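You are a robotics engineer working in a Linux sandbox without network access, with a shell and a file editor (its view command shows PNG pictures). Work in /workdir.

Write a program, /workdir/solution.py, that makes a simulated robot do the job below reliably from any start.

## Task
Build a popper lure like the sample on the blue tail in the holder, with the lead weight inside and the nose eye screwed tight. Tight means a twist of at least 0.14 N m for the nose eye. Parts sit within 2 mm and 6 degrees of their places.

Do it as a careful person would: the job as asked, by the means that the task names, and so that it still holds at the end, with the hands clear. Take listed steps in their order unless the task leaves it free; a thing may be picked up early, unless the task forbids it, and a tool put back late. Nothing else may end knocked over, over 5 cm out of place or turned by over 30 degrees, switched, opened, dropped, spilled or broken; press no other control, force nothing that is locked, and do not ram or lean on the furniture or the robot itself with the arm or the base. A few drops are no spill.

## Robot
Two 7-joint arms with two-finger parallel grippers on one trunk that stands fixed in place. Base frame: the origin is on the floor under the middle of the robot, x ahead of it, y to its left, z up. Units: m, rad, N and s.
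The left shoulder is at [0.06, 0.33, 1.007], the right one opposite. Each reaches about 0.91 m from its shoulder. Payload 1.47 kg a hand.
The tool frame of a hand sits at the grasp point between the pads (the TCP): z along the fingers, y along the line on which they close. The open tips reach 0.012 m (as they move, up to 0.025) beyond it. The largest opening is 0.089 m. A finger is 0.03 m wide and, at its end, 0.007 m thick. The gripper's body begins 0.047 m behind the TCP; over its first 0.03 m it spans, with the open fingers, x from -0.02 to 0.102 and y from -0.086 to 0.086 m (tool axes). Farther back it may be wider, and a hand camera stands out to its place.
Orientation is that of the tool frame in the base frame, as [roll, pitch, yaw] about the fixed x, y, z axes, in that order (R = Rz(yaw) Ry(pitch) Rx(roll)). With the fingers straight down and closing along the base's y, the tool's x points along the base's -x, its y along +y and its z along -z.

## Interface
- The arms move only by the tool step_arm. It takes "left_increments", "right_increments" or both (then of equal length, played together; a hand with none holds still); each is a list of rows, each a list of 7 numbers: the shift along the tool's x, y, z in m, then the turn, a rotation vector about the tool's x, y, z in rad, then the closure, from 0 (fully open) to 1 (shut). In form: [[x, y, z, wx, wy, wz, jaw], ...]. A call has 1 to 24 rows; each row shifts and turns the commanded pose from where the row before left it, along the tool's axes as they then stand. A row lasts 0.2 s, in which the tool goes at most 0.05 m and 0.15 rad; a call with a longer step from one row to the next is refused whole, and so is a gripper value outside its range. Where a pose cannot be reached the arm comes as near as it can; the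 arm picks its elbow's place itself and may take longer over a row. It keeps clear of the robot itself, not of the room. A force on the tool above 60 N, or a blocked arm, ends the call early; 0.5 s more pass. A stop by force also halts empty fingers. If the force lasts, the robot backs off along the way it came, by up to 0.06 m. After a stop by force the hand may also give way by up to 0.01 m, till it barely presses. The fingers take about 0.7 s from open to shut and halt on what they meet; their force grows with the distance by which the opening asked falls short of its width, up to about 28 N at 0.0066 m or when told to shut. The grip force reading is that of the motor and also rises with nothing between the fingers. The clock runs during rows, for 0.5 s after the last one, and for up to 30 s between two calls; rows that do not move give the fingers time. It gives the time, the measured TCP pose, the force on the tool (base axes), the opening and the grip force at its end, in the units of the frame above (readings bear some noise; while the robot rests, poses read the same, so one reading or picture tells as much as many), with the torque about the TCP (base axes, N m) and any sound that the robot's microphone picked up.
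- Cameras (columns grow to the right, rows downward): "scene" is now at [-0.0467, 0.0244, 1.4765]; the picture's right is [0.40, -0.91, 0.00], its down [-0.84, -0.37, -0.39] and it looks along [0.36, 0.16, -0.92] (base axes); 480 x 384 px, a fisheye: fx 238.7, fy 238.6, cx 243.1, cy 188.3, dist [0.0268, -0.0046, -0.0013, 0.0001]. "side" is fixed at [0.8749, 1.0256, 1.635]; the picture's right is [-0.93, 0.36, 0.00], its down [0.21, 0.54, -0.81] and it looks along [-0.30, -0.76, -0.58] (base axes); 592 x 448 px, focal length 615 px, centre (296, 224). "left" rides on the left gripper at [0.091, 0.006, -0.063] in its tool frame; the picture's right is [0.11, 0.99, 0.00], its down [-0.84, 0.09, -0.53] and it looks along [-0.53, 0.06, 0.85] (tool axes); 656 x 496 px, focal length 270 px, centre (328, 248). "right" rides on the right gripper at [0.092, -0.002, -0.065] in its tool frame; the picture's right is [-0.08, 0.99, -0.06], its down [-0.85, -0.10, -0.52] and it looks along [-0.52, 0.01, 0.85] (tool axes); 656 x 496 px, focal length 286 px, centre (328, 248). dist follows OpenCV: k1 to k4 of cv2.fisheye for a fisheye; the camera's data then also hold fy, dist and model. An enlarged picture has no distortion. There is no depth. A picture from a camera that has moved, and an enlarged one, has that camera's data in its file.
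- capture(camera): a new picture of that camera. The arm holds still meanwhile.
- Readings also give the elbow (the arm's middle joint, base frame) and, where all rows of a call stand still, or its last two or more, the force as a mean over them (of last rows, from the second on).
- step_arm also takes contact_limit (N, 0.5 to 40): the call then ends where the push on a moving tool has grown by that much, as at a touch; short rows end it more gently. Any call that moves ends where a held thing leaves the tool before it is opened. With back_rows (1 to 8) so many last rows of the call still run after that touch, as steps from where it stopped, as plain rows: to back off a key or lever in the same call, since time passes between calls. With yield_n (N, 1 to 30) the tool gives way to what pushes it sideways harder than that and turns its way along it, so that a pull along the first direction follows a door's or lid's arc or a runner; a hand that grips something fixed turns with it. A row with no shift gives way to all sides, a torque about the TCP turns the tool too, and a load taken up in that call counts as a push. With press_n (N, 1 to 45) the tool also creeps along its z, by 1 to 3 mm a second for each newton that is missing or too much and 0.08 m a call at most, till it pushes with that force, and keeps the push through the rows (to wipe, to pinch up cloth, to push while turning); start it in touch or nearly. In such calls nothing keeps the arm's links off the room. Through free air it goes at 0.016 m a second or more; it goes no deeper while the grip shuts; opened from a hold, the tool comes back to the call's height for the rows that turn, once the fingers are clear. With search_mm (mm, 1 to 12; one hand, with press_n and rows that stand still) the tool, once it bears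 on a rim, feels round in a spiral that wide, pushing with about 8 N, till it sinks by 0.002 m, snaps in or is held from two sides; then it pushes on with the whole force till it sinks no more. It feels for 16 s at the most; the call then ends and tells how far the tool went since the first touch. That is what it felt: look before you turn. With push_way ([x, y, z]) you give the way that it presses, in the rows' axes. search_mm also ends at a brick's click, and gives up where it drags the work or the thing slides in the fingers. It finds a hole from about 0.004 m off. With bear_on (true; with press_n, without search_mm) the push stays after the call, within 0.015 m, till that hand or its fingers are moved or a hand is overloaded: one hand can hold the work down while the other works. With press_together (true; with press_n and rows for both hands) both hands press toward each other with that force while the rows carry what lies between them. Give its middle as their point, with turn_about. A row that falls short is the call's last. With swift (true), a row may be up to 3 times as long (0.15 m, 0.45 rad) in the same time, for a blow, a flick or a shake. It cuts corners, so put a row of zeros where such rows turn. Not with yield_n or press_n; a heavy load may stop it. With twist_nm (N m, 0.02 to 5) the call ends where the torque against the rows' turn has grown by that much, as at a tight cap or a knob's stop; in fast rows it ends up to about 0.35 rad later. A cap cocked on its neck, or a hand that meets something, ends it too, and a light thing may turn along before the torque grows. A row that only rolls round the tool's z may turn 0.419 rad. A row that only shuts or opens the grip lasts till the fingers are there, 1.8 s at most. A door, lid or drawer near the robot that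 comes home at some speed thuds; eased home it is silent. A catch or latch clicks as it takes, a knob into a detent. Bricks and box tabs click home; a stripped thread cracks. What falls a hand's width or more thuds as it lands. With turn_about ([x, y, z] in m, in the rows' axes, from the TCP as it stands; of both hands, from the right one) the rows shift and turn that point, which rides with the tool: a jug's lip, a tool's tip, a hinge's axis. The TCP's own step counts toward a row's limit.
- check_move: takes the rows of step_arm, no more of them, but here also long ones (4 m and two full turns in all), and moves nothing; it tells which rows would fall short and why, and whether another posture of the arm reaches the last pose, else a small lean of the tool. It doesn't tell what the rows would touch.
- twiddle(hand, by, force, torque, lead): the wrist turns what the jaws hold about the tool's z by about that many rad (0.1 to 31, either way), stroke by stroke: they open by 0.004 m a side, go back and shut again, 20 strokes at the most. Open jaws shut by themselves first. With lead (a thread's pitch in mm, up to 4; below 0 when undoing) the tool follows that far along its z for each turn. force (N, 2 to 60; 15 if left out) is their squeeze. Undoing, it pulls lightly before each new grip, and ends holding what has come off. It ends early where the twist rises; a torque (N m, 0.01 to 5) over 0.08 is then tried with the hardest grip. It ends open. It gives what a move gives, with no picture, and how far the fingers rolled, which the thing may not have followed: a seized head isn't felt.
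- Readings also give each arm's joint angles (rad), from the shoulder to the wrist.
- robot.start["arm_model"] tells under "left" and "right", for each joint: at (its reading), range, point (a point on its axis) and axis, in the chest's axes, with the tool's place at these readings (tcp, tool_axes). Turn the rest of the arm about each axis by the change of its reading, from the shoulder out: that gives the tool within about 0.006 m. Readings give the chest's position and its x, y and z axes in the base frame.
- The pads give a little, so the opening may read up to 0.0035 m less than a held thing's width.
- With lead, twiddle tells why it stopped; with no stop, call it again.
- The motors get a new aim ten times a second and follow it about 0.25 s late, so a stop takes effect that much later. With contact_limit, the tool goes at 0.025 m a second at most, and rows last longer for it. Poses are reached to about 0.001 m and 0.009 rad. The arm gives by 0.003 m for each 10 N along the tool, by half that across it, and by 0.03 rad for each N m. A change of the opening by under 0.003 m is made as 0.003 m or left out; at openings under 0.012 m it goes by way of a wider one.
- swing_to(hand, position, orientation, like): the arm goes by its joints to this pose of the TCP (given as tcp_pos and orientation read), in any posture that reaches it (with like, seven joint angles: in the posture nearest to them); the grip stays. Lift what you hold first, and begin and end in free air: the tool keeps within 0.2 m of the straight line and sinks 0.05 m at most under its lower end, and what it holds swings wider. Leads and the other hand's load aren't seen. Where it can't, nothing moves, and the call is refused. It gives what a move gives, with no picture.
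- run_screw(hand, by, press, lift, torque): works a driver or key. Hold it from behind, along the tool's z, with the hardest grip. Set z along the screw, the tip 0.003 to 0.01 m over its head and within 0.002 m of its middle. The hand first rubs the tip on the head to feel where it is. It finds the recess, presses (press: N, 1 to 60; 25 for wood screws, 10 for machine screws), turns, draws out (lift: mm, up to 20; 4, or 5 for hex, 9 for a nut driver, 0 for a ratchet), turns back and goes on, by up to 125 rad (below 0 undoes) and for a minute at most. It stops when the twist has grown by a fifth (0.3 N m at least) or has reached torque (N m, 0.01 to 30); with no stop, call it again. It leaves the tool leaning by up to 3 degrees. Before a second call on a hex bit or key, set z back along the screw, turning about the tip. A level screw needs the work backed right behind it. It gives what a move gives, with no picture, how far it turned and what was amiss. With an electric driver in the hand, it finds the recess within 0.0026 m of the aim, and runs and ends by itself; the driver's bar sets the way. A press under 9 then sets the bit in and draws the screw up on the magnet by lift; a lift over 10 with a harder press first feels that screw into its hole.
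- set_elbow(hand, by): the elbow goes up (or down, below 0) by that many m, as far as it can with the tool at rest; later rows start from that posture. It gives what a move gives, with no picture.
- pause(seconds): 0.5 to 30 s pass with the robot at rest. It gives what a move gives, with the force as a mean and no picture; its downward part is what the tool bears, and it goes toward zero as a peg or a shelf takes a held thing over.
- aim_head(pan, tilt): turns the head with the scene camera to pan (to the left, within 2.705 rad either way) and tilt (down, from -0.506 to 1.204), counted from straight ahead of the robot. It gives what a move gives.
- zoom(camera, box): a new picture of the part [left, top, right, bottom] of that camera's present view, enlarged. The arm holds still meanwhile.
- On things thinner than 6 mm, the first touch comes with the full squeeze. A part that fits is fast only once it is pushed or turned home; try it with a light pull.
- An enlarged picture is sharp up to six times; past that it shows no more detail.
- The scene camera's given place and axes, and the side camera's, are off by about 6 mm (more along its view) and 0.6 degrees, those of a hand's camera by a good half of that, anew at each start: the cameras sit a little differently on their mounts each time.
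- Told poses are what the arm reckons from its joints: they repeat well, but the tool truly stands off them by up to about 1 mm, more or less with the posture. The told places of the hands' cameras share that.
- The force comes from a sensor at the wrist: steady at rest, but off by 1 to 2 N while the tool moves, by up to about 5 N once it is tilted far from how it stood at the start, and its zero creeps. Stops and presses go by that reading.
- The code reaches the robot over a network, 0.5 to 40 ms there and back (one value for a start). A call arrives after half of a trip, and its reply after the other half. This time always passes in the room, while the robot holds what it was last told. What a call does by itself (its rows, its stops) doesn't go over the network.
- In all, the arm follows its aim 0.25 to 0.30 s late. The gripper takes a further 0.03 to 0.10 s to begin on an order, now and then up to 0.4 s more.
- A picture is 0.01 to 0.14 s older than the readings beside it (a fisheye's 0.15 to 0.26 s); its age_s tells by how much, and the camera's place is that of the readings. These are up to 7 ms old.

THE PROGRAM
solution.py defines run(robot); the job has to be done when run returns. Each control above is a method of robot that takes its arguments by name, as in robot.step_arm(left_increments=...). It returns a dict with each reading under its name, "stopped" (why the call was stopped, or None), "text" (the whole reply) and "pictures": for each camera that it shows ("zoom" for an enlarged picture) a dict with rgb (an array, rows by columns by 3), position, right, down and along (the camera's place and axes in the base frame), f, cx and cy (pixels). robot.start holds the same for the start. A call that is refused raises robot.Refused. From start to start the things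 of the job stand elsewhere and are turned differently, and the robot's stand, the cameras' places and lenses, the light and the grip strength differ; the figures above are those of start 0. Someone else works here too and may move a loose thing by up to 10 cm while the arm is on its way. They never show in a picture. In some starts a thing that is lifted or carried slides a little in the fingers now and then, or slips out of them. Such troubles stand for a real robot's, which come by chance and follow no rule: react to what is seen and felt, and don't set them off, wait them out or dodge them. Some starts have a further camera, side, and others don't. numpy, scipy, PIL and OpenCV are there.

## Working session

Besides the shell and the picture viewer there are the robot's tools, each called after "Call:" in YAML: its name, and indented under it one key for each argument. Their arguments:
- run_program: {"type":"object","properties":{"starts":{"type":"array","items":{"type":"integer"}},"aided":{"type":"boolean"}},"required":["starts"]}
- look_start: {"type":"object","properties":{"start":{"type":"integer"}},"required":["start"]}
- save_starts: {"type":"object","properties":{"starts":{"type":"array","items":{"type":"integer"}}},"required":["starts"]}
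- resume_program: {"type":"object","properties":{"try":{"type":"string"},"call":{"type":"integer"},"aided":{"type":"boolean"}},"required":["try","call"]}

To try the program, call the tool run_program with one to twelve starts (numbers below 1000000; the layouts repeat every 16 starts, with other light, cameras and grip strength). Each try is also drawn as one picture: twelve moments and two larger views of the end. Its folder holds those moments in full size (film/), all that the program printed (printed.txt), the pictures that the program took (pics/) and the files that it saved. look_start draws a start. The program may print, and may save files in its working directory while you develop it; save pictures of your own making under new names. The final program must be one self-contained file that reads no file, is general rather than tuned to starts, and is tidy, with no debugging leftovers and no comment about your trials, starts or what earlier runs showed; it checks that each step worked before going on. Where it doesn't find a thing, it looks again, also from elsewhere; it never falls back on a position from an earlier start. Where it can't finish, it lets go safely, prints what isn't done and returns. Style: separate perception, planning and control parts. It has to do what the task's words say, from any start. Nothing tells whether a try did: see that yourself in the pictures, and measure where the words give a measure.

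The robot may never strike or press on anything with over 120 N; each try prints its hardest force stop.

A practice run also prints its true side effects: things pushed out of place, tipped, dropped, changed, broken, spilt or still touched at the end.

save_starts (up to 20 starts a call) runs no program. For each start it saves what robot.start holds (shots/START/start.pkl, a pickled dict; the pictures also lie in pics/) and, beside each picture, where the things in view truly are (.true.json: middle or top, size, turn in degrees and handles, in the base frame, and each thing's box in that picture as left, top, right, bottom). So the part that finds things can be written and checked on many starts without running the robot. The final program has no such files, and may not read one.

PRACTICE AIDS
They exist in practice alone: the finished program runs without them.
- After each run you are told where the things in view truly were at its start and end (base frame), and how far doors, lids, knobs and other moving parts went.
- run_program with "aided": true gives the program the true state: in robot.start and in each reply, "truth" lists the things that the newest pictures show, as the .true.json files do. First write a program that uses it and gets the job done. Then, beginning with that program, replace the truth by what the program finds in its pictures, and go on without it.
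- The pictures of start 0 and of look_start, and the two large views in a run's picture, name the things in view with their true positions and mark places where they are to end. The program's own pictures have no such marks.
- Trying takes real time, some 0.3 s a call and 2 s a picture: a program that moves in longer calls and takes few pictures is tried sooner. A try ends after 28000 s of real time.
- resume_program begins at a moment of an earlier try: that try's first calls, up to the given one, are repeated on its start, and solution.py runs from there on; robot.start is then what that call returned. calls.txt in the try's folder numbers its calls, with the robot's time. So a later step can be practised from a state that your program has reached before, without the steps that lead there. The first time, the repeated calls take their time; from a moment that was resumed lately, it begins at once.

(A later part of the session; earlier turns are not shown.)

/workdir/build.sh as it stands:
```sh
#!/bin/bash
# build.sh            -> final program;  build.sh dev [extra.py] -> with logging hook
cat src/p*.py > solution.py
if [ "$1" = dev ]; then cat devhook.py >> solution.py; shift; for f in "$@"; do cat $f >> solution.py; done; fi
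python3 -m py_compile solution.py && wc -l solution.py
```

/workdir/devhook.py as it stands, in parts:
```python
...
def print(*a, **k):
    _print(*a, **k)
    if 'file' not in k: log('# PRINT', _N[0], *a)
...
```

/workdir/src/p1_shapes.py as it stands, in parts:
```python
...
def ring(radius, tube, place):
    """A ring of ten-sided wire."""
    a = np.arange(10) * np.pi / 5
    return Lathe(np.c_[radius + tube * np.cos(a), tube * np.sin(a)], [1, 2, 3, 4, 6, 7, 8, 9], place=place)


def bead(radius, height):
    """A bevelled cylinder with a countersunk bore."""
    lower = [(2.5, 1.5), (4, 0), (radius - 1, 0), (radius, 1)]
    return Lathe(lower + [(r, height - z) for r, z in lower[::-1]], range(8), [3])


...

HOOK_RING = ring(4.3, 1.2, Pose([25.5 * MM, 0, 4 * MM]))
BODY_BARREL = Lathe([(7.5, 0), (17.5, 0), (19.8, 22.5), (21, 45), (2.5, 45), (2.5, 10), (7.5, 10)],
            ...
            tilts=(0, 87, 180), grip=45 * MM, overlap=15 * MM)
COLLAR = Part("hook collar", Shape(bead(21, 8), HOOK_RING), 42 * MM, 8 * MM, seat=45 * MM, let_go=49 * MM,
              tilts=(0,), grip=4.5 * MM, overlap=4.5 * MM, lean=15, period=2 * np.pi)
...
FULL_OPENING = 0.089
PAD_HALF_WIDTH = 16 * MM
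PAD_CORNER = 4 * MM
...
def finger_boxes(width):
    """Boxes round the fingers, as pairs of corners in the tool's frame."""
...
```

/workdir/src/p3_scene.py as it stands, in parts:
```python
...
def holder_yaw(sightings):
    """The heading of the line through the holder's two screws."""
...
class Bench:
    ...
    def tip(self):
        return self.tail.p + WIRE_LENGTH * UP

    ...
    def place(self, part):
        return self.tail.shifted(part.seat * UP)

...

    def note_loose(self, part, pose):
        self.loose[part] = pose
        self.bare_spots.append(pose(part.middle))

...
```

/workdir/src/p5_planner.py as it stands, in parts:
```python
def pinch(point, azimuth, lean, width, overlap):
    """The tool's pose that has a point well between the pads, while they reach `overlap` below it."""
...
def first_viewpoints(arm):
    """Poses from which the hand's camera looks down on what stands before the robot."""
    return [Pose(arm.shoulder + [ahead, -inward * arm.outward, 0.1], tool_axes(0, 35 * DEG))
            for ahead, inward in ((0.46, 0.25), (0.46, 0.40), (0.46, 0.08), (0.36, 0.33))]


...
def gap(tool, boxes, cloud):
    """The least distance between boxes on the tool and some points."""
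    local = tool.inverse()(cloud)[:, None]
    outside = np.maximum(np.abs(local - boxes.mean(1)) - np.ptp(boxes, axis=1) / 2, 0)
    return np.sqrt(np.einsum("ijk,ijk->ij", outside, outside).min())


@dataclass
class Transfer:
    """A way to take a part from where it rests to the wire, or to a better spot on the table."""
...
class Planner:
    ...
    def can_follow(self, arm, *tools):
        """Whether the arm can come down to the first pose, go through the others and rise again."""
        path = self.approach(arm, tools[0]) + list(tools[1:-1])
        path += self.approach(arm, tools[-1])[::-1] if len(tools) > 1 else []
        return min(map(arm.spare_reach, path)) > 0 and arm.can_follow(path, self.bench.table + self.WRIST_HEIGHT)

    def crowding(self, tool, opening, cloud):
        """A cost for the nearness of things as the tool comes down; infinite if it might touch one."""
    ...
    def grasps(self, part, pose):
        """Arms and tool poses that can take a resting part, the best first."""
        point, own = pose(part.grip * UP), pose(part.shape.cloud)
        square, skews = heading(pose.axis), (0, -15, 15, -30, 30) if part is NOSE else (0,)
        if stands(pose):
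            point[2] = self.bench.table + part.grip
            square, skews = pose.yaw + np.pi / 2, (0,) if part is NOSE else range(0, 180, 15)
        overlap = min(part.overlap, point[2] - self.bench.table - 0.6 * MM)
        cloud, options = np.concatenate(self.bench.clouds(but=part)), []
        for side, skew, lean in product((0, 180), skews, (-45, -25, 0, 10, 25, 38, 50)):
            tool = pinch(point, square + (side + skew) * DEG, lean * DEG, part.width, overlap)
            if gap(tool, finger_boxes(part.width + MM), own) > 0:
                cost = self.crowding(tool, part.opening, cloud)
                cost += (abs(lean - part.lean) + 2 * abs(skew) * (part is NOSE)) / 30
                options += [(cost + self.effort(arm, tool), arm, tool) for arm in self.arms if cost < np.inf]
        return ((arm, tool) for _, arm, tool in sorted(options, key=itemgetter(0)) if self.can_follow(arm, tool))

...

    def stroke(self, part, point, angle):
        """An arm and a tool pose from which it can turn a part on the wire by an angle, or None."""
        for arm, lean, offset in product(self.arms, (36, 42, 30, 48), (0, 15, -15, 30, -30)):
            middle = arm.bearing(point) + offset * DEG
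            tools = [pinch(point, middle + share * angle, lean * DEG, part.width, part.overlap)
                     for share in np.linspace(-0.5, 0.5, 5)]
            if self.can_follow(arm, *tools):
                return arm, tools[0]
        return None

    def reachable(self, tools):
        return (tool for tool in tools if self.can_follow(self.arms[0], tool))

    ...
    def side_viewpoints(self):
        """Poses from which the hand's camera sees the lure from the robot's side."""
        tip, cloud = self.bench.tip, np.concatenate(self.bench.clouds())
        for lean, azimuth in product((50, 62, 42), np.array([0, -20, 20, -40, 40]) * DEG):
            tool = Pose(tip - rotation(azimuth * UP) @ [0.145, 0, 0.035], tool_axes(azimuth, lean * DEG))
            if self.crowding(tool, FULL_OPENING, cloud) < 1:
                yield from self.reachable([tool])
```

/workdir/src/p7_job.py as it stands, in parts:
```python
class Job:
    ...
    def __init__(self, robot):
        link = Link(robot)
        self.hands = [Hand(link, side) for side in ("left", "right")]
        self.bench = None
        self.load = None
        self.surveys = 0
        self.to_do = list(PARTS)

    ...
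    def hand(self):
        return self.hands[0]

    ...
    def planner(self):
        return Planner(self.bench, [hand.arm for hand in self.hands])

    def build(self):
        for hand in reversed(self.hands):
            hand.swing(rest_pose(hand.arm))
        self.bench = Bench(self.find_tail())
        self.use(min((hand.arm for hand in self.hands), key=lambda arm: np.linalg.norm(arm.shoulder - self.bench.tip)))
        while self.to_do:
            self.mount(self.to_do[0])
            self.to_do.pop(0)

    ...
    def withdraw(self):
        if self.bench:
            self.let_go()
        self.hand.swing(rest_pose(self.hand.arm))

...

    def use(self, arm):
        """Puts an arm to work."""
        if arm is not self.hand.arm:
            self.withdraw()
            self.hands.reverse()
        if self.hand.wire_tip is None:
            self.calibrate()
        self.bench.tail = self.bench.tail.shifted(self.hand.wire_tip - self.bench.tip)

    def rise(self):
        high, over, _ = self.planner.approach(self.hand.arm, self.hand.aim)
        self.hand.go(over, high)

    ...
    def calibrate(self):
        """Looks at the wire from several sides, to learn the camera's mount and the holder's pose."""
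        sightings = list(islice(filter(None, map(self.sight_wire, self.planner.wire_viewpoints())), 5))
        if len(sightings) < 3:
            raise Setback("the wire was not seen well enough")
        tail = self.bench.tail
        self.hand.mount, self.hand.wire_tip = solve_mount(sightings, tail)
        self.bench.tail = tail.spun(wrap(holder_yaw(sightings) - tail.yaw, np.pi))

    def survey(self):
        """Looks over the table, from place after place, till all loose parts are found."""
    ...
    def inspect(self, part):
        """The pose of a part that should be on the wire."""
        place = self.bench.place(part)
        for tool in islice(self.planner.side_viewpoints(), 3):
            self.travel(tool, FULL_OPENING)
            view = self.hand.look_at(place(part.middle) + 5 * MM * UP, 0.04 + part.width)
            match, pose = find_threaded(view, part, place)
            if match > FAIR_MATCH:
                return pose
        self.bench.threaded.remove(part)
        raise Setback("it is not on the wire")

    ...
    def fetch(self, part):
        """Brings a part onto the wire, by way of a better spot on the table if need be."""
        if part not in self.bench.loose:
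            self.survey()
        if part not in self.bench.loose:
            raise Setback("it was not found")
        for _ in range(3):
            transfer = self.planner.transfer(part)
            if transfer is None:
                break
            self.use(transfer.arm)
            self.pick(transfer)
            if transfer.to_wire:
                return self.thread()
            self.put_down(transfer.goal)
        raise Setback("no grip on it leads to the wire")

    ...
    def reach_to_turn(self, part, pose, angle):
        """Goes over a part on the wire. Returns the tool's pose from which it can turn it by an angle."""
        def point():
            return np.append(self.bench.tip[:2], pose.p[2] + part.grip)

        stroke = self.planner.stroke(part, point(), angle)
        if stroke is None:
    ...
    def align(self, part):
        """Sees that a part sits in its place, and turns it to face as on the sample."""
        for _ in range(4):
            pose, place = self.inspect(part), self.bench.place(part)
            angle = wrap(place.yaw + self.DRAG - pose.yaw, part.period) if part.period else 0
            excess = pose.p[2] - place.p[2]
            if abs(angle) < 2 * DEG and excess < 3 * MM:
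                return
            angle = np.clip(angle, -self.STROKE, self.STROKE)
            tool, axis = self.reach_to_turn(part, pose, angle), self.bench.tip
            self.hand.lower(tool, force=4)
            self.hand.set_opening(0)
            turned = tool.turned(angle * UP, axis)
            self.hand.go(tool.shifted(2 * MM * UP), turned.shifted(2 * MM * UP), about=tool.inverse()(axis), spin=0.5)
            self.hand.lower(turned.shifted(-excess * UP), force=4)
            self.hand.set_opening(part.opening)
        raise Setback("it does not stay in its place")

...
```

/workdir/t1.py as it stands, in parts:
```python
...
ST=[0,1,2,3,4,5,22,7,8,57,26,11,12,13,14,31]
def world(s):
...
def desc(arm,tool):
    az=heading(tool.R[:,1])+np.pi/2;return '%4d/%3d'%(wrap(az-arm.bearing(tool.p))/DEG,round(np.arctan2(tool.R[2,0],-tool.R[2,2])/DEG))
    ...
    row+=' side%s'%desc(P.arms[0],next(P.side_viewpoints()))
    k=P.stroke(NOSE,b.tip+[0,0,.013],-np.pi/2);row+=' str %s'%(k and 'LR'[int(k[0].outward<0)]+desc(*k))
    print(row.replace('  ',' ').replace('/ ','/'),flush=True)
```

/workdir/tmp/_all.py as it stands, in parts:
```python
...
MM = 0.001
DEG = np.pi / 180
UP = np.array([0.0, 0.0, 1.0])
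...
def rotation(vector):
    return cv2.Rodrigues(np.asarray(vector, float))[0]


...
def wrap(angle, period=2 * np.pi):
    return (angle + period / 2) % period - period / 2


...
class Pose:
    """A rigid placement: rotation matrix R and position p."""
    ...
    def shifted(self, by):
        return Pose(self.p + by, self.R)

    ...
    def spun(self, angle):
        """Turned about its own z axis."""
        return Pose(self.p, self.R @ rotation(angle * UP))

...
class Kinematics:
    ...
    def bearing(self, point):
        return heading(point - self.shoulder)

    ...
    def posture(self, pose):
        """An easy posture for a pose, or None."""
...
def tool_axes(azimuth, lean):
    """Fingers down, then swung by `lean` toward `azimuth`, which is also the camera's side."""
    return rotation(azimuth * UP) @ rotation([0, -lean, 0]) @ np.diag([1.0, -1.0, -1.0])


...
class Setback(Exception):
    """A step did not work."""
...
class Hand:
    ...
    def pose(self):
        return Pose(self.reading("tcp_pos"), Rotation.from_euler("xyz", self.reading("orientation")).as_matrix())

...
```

```bash
cd /workdir && python3 - <<'E'
s=open('src/p1_shapes.py').read()
s=s.replace("ring(4.3, 1.2, Pose([25.5","ring(4.05, 1.1, Pose([25.5").replace("bead(21, 8), HOOK_RING), 42 * MM","bead(21.2, 8), HOOK_RING), 42.4 * MM").replace("bead(21, 8)","bead(21.2, 8)")
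open('src/p1_shapes.py','w').write(s)

s=open('src/p5_planner.py').read()
s=s.replace('''@dataclass
class Transfer''','''def pads_close_freely(tool, part, pose):
    """Whether nothing that sticks out of the part is in the way of the pads."""
    boxes = finger_boxes(part.width + MM) + np.outer([-1, 1], [4, 0, 4]) * MM
    return gap(tool, boxes, pose(part.shape.cloud)) > 0


@dataclass
class Transfer''')
s=s.replace("if gap(tool, finger_boxes(part.width + MM), own) > 0:","if pads_close_freely(tool, part, pose):").replace("point, own = pose(part.grip * UP), pose(part.shape.cloud)","point = pose(part.grip * UP)")
i=s.index('    def stroke(');j=s.index('    def reachable')
s=s[:i]+'''    def stroke(self, part, pose, angle):
        """An arm and a tool pose from which it can turn a part on the wire by an angle, or None."""
        point = np.append(self.bench.tip[:2], pose.p[2] + part.grip)
        stances = sorted(product((36, 42, 30, 48), range(-75, 76, 15)), key=lambda s: 2 * abs(s[0] - 36) + abs(s[1]))
        for arm, (lean, offset) in product(self.arms, stances):
            middle = arm.bearing(point) + offset * DEG
            tools = [pinch(point, middle + share * angle, lean * DEG, part.width, part.overlap)
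                     for share in np.linspace(-0.5, 0.5, 5)]
            if pads_close_freely(tools[0], part, Pose(point - part.grip * UP).spun(pose.yaw)):
                if self.can_follow(arm, *tools):
                    return arm, tools[0]
        return None

'''+s[j:]
i=s.index('        for lean, azimuth in product((50, 62, 42)');j=s.index('            if self.crowding(tool, FULL_OPENING')
s=s[:i]+'''        for lean, azimuth in product((72, 80, 64), np.array([0, -20, 20, -40, 40]) * DEG):
            camera = Pose(tip + rotation(azimuth * UP) @ [-0.145, 0, 0.07], tool_axes(azimuth, lean * DEG))
            tool = camera * Pose(-CAMERA_PLACE)
'''+s[j:]
open('src/p5_planner.py','w').write(s)

s=open('src/p1_shapes.py').read()
s=s.replace("PAD_HALF_WIDTH = ","CAMERA_PLACE = np.array([0.091, 0, -0.064])\nPAD_HALF_WIDTH = ")
open('src/p1_shapes.py','w').write(s)

s=open('src/p7_job.py').read()
s=s.replace('for side in ("left", "right")]','for side in ("right", "left")]')
s=s.replace('''        self.use(min((hand.arm for hand in self.hands), key=lambda arm: np.linalg.norm(arm.shoulder - self.bench.tip)))
''','''        self.calibrate()
        self.change_hands()
        self.calibrate()
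''')
i=s.index('    def use(self');j=s.index('    def rise(')
s=s[:i]+'''    def change_hands(self):
        self.withdraw()
        self.hands.reverse()

    def use(self, arm):
        """Puts an arm to work."""
        if arm is not self.hand.arm:
            self.change_hands()
            self.bench.note_tip(self.hand.wire_tip)

'''+s[j:]
s=s.replace('''        self.bench.tail = tail.spun(wrap(holder_yaw(sightings) - tail.yaw, np.pi))
''','''        self.bench.tail = tail.spun(wrap(holder_yaw(sightings) - tail.yaw, np.pi))
        self.bench.note_tip(self.hand.wire_tip)
''')
s=s.replace('''        if part not in self.bench.loose:
            raise Setback("it was not found")
''','''        if part not in self.bench.loose:
            return self.bench.threaded.append(part)     # the wire is the last place left to look at
''')
s=s.replace('''raise Setback("it is not on the wire")''','''raise Setback("it is not to be seen")''')
s=s.replace('''        def point():
            return np.append(self.bench.tip[:2], pose.p[2] + part.grip)

        stroke = self.planner.stroke(part, point(), angle)''','''        stroke = self.planner.stroke(part, pose, angle)''')
s=s.replace("        for _ in range(4):\n            pose, place","        for slack in (2, 2, 2.5, 3, 4):\n            pose, place").replace("abs(angle) < 2 * DEG","abs(angle) < slack * DEG")
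open('src/p7_job.py','w').write(s)

s=open('src/p3_scene.py').read()
s=s.replace('''    def note_loose(''','''    def note_tip(self, tip):
        self.tail = self.tail.shifted(tip - self.tip)

    def note_loose(''')
open('src/p3_scene.py','w').write(s)
E
sed -i 's/((0.46, 0.25), (0.46, 0.40), (0.46, 0.08), (0.36, 0.33))/((0.46, 0.33), (0.46, 0.45), (0.46, 0.18), (0.36, 0.33))/' src/p5_planner.py
sed -i "s/P.stroke(NOSE,b.tip+\[0,0,.013\]/P.stroke(NOSE,b.place(NOSE)/; s/^    arms.sort(key=lambda a:np.*//" t1.py
cat > t4.py <<'E'
from t1 import *
for s in ST:
    b,P=world(s);row='%2d '%(s%16)
    for k in range(2):
        row+=' first%s side%d'%(''.join('01'[P.arms[0].posture(t) is not None] for t in first_viewpoints(P.arms[0])),len(list(P.side_viewpoints())))+desc(P.arms[0],next(P.side_viewpoints()))+' '
        for d in range(-170,180,20):
            k=P.stroke(COLLAR,b.place(COLLAR).spun(-d*DEG),np.clip(d,-90,90)*DEG);row+='-' if k is None else 'LR'[int(k[0].outward<0)]
        P.arms.reverse()
    print(row)
E
export OMP_NUM_THREADS=1; python3 t4.py; python3 t1.py | cut -c1-250 | grep -c NONE;  python3 mock.py 0 2
```

```text
 0  first1111 side13  21/ 72 LLLLLLLLLLLLLLLLLL first1111 side7 -41/ 72 RRRLLLLRRRRRRRRRRL
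 1  first1111 side13  28/ 72 LLLLLLLLLLLLLLLLLL first1111 side10 -35/ 72 RRRRLLLRRRRRRRRRRR
 2  first1111 side11  34/ 72 RLLLLLLLLLLRRRLLLL first1111 side13 -30/ 72 RRRRLRRRRRRRRRRRRR
 3  first1111 side14  28/ 72 LLLLLLLLLLLLLLLLLL first1111 side7 -40/ 72 RRRRLLRRRRRRRRRRRR
 4  first1111 side8  41/ 72 LLLLLLLLLLLLRLLLLL first1111 side14 -30/ 72 RRRRRRRRRRRRRRRRRR
 5  first1111 side14  29/ 72 LLLLLLLLLLLLLLLLLL first1111 side7 -42/ 72 RRRRRLRRRRRRRRRRRR
 6  first1111 side14  30/ 72 LLLLLLLLLLLLLLLLLL first1111 side9 -40/ 72 RRRRRLRRRRRRRRRRRR
 7  first1111 side14  28/ 72 LLLLLLLLLLLLLLLLLL first1111 side7 -39/ 72 RRRRLLRRRRRRRRRRRR
 8  first1111 side14  26/ 72 LLLLLLLLLLLLLLLLLL first1111 side7 -41/ 72 RRRRLLRRRRRRRRRRRL
 9  first1111 side13  19/ 72 LLLLLLLLLLLLLLLLLL first1111 side8 -40/ 72 LLLLLLLLRRRRRLLLLL
10  first1111 side7  39/ 72 RLLLLLLLLLLRRRRLLL first1111 side13 -22/ 72 RRRRRRRRRRRRRRRRRR
11  first1111 side13  27/ 72 LLLLLLLLLLLLLLLLLL first1111 side10 -34/ 72 RRRRLLRRRRRRRRRRRL
12  first1111 side13  31/ 72 LLLLLLLLLLLLLLLLLL first1111 side11 -36/ 72 RRRRLLRRRRRRRRRRRR
13  first1111 side13  28/ 72 RLLLLLLLLLLRRRLLLL first1111 side10 -31/ 72 RRRRLLLRRRRRRRRRRL
14  first1111 side14  30/ 72 LLLLLLLLLLLLLLLLLL first1111 side10 -40/ 72 RRRRLLRRRRRRRRRRRR
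15  first1111 side13  24/ 72 LLLLLLLLLLLLLLLLLL first1111 side7 -39/ 72 RRRLLLLRRRRRRRRRRL
0
The lure is built and its nose eye is tight.
0 362 calls 574.7999999999963 s; cpu 3.702404499053955 2257.93193417148 [np.float64(1.5), np.float64(1.5)]
The lure is built and its nose eye is tight.
2 340 calls 543.4999999999923 s; cpu 3.685939311981201 2259.533098628974 [np.float64(0.0), np.float64(1.5)]
```

```bash
cd /workdir && ./build.sh dev
```

```text
1512 solution.py
```

Call:
run_program:
  starts: [128,129,130,131,132,133]

```text
start 128: the program ran to its end; ended at 339 s after 243 calls; force stops 0; side effects: popper eye is still touched; picture: runs/016_start128/film.png
truly, at the start (base frame, m): lead weight middle [0.562, 0.246, 0.812], turned -33.0 degrees; white lure body middle [0.62, 0.04, 0.825], turned 171.0 degrees; silver hook collar middle [0.639, 0.351, 0.806], turned 175.0 degrees; red lure head middle [0.732, 0.314, 0.826], turned -65.0 degrees; nose eye middle [0.633, 0.176, 0.807], turned 55.0 degrees; blue lure tail middle [0.684, 0.125, 0.89], turned -89.0 degrees; lure sample middle [0.769, 0.133, 0.827], turned -99.0 degrees
truly, at the end (base frame, m): lead weight middle [0.684, 0.125, 0.874], turned -17.0 degrees; white lure body middle [0.684, 0.125, 0.898], turned -66.0 degrees; silver hook collar middle [0.684, 0.12, 0.924], turned -87.0 degrees; red lure head middle [0.685, 0.125, 0.952], turned -87.0 degrees; nose eye middle [0.682, 0.124, 1.153], turned 78.0 degrees; blue lure tail middle [0.684, 0.125, 0.89], turned -88.0 degrees; lure sample middle [0.769, 0.133, 0.827], turned -99.0 degrees; measuring jug middle [0.904, 0.039, 0.875], turned 148.0 degrees; blue tub lid middle [0.91, 0.266, 0.859], turned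 -89.0 degrees; white rinse tub middle [0.91, 0.266, 0.832], turned -89.0 degrees
truly, parts that move: tackle drawer slides from 0 (shut) to 320 (open) mm: 45.3 at the start, 45.3 to 45.3 on the way, 45.3 at the end; tool drawer slides from 0 (shut) to 320 (open) mm: 0 at the start, 0 to 0 on the way, 0 at the end
Setback with the nose eye: the left hand did not get to its place (out of reach).
Stopped: swing_to was refused: it found no way there; nothing moved.
Stopped: swing_to was refused: it found no way there; nothing moved.
Not mounted: nose eye

start 129: the program ran to its end; ended at 444 s after 420 calls; force stops 0; side effects: popper collar on the floor; picture: runs/016_start129/film.png
truly, at the start (base frame, m): lead weight middle [0.703, 0.148, 0.803], turned -109.0 degrees; white lure body middle [0.637, 0.184, 0.816], turned -162.0 degrees; silver hook collar middle [0.621, 0.088, 0.797], turned -102.0 degrees; red lure head middle [0.59, -0.01, 0.817], turned -119.0 degrees; nose eye middle [0.572, -0.084, 0.798], turned 79.0 degrees
truly, at the end (base frame, m): lead weight middle [0.697, 0.042, 0.865], turned -129.0 degrees; white lure body middle [0.697, 0.042, 0.889], turned -176.0 degrees; silver hook collar middle [0.424, 0.139, -0.003], turned 32.0 degrees; red lure head middle [0.59, -0.01, 0.817], turned -119.0 degrees; nose eye middle [0.572, -0.084, 0.798], turned 79.0 degrees
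truly, parts that move: tackle drawer slides from 0 (shut) to 320 (open) mm: 0 at the start, 0 to 0 on the way, 0 at the end
Setback with the hook collar: the left hand did not get to its place (stopped in row 8 (left hand): the held thing left the tool; the commanded pose is now the measured one).
Setback with the hook collar: it is not to be seen.
Setback with the hook collar: it is not to be seen.
Setback with the hook collar: it is not to be seen.
Setback with the hook collar: it is not to be seen.
Setback with the hook collar: it is not to be seen.
Stopped: the hook collar could not be mounted.
Not mounted: hook collar, red head, nose eye

start 130: the program ran to its end; ended at 738 s after 492 calls; force stops 0; side effects: none; picture: runs/016_start130/film.png
truly, at the start (base frame, m): lead weight middle [0.713, 0.147, 0.811], turned 79.0 degrees; white lure body middle [0.581, -0.16, 0.824], turned 137.0 degrees; silver hook collar middle [0.672, 0.086, 0.805], turned -172.0 degrees; red lure head middle [0.655, -0.154, 0.825], turned -21.0 degrees; nose eye middle [0.574, 0.045, 0.806], turned -31.0 degrees
truly, at the end (base frame, m): lead weight middle [0.687, -0.021, 0.873], turned 64.0 degrees; white lure body middle [0.687, -0.021, 0.897], turned 147.0 degrees; silver hook collar middle [0.686, -0.026, 0.923], turned -96.0 degrees; red lure head middle [0.686, -0.022, 0.951], turned -94.0 degrees; nose eye middle [0.686, -0.021, 0.983], turned 82.0 degrees
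truly, parts that move: tackle drawer slides from 0 (shut) to 320 (open) mm: 0 at the start, 0 to 0 on the way, 0 at the end
Setback with the nose eye: swing_to was refused: it found no way there; nothing moved.
Setback with the nose eye: swing_to was refused: it found no way there; nothing moved.
Setback with the nose eye: swing_to was refused: it found no way there; nothing moved.
The lure is built and its nose eye is tight.

start 131: the program ran to its end; ended at 295 s after 211 calls; force stops 0; side effects: popper eye is still touched; picture: runs/016_start131/film.png
truly, at the start (base frame, m): lead weight middle [0.511, 0.235, 0.811], turned 0.0 degrees; white lure body middle [0.536, 0.082, 0.824], turned -58.0 degrees; silver hook collar middle [0.612, 0.156, 0.805], turned 178.0 degrees; red lure head middle [0.593, 0.268, 0.825], turned -13.0 degrees; nose eye middle [0.545, -0.078, 0.806], turned 40.0 degrees; blue lure tail middle [0.639, 0.073, 0.889], turned -87.0 degrees
truly, at the end (base frame, m): lead weight middle [0.639, 0.073, 0.873], turned -33.0 degrees; white lure body middle [0.638, 0.073, 0.897], turned -59.0 degrees; silver hook collar middle [0.639, 0.069, 0.923], turned -86.0 degrees; red lure head middle [0.639, 0.073, 0.951], turned -84.0 degrees; nose eye middle [0.62, 0.062, 1.153], turned 123.0 degrees; blue lure tail middle [0.639, 0.073, 0.889], turned -87.0 degrees; lure sample middle [0.727, 0.086, 0.826], turned -78.0 degrees; measuring jug middle [0.864, 0.023, 0.874], turned 101.0 degrees; blue tub lid middle [0.863, 0.218, 0.858], turned -87.0 degrees
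truly, parts that move: tackle drawer slides from 0 (shut) to 320 (open) mm: 39.8 at the start, 39.8 to 39.8 on the way, 39.8 at the end; tool drawer slides from 0 (shut) to 320 (open) mm: 0 at the start, 0 to 0 on the way, 0 at the end
Setback with the nose eye: the right hand did not get to its place (out of reach).
Stopped: swing_to was refused: it found no way there; nothing moved.
Stopped: swing_to was refused: it found no way there; nothing moved.
Not mounted: nose eye

start 132: the program ran to its end; ended at 397 s after 294 calls; force stops 0; side effects: none; picture: runs/016_start132/film.png
truly, at the start (base frame, m): lead weight middle [0.526, 0.161, 0.806], turned 103.0 degrees; white lure body middle [0.637, -0.129, 0.819], turned 49.0 degrees; silver hook collar middle [0.574, 0.039, 0.8], turned 10.0 degrees; red lure head middle [0.514, -0.177, 0.82], turned -52.0 degrees; nose eye middle [0.584, 0.092, 0.801], turned -167.0 degrees; blue lure tail middle [0.62, -0.065, 0.884], turned -93.0 degrees
truly, at the end (base frame, m): lead weight middle [0.62, -0.065, 0.868], turned -106.0 degrees; white lure body middle [0.62, -0.065, 0.892], turned -73.0 degrees; silver hook collar middle [0.62, -0.069, 0.918], turned -90.0 degrees; red lure head middle [0.62, -0.065, 0.946], turned -90.0 degrees; nose eye middle [0.522, 0.092, 0.801], turned -68.0 degrees; blue lure tail middle [0.62, -0.065, 0.884], turned -95.0 degrees
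truly, parts that move: tackle drawer slides from 0 (shut) to 320 (open) mm: 28.4 at the start, 28.4 to 28.4 on the way, 28.4 at the end; tool drawer slides from 0 (shut) to 320 (open) mm: 50.1 at the start, 50.1 to 50.1 on the way, 50.1 at the end
Setback with the lead weight: the left hand did not get to its place (stopped in row 6 (left hand): the held thing left the tool; the commanded pose is now the measured one).
Setback with the white body: swing_to was refused: it found no way there; nothing moved.
Setback with the nose eye: swing_to was refused: it found no way there; nothing moved.
Stopped: the left hand did not get to its place (stopped in row 5 (left hand): the held thing left the tool; the commanded pose is now the measured one).
Not mounted: nose eye

start 133: the program ran to its end; ended at 613 s after 384 calls; force stops 0; side effects: none; picture: runs/016_start133/film.png
truly, at the start (base frame, m): lead weight middle [0.514, 0.032, 0.801], turned -34.0 degrees; white lure body middle [0.506, 0.135, 0.814], turned -46.0 degrees; silver hook collar middle [0.623, 0.262, 0.795], turned 102.0 degrees; red lure head middle [0.552, 0.215, 0.815], turned -38.0 degrees; nose eye middle [0.642, -0.049, 0.796], turned 76.0 degrees; blue lure tail middle [0.619, 0.081, 0.879], turned -83.0 degrees
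truly, at the end (base frame, m): lead weight middle [0.619, 0.081, 0.863], turned 11.0 degrees; white lure body middle [0.619, 0.082, 0.887], turned -29.0 degrees; silver hook collar middle [0.62, 0.077, 0.913], turned -84.0 degrees; red lure head middle [0.619, 0.082, 0.941], turned -86.0 degrees; nose eye middle [0.619, 0.081, 0.972], turned -21.0 degrees; blue lure tail middle [0.619, 0.081, 0.879], turned -86.0 degrees
truly, parts that move: tackle drawer slides from 0 (shut) to 320 (open) mm: 0 at the start, 0 to 0 on the way, 0 at the end; tool drawer slides from 0 (shut) to 320 (open) mm: 0 at the start, 0 to 0 on the way, 0 at the end
Setback with the nose eye: the left hand did not get to its place (stopped in row 4 (left hand): the held thing left the tool; the commanded pose is now the measured one).
The lure is built and its nose eye is tight.
```

```bash
cd /workdir && ls && wc -l src/*
```

```text
__pycache__
build.sh
devhook.py
dump.py
dv.py
e1.py
e2.py
e3.py
kin.py
lg.sh
lib0.py
mock.py
mont.py
pics
runs
shots
solution.py
src
start0
t1.py
t2.py
t3.py
t4.py
tmp
v1.py
v2.py
v3.py
v4.py
v5.py
v6.py
v7.py
v8.py
v9.py
x1.py
x2.py
x3.py
x4.py
x5.py
xg.py
xs.py
   99 src/p0_geometry.py
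  211 src/p1_shapes.py
  140 src/p2_vision.py
  238 src/p3_scene.py
   99 src/p4_kinematics.py
  197 src/p5_planner.py
  131 src/p6_control.py
  322 src/p7_job.py
 1437 total
```

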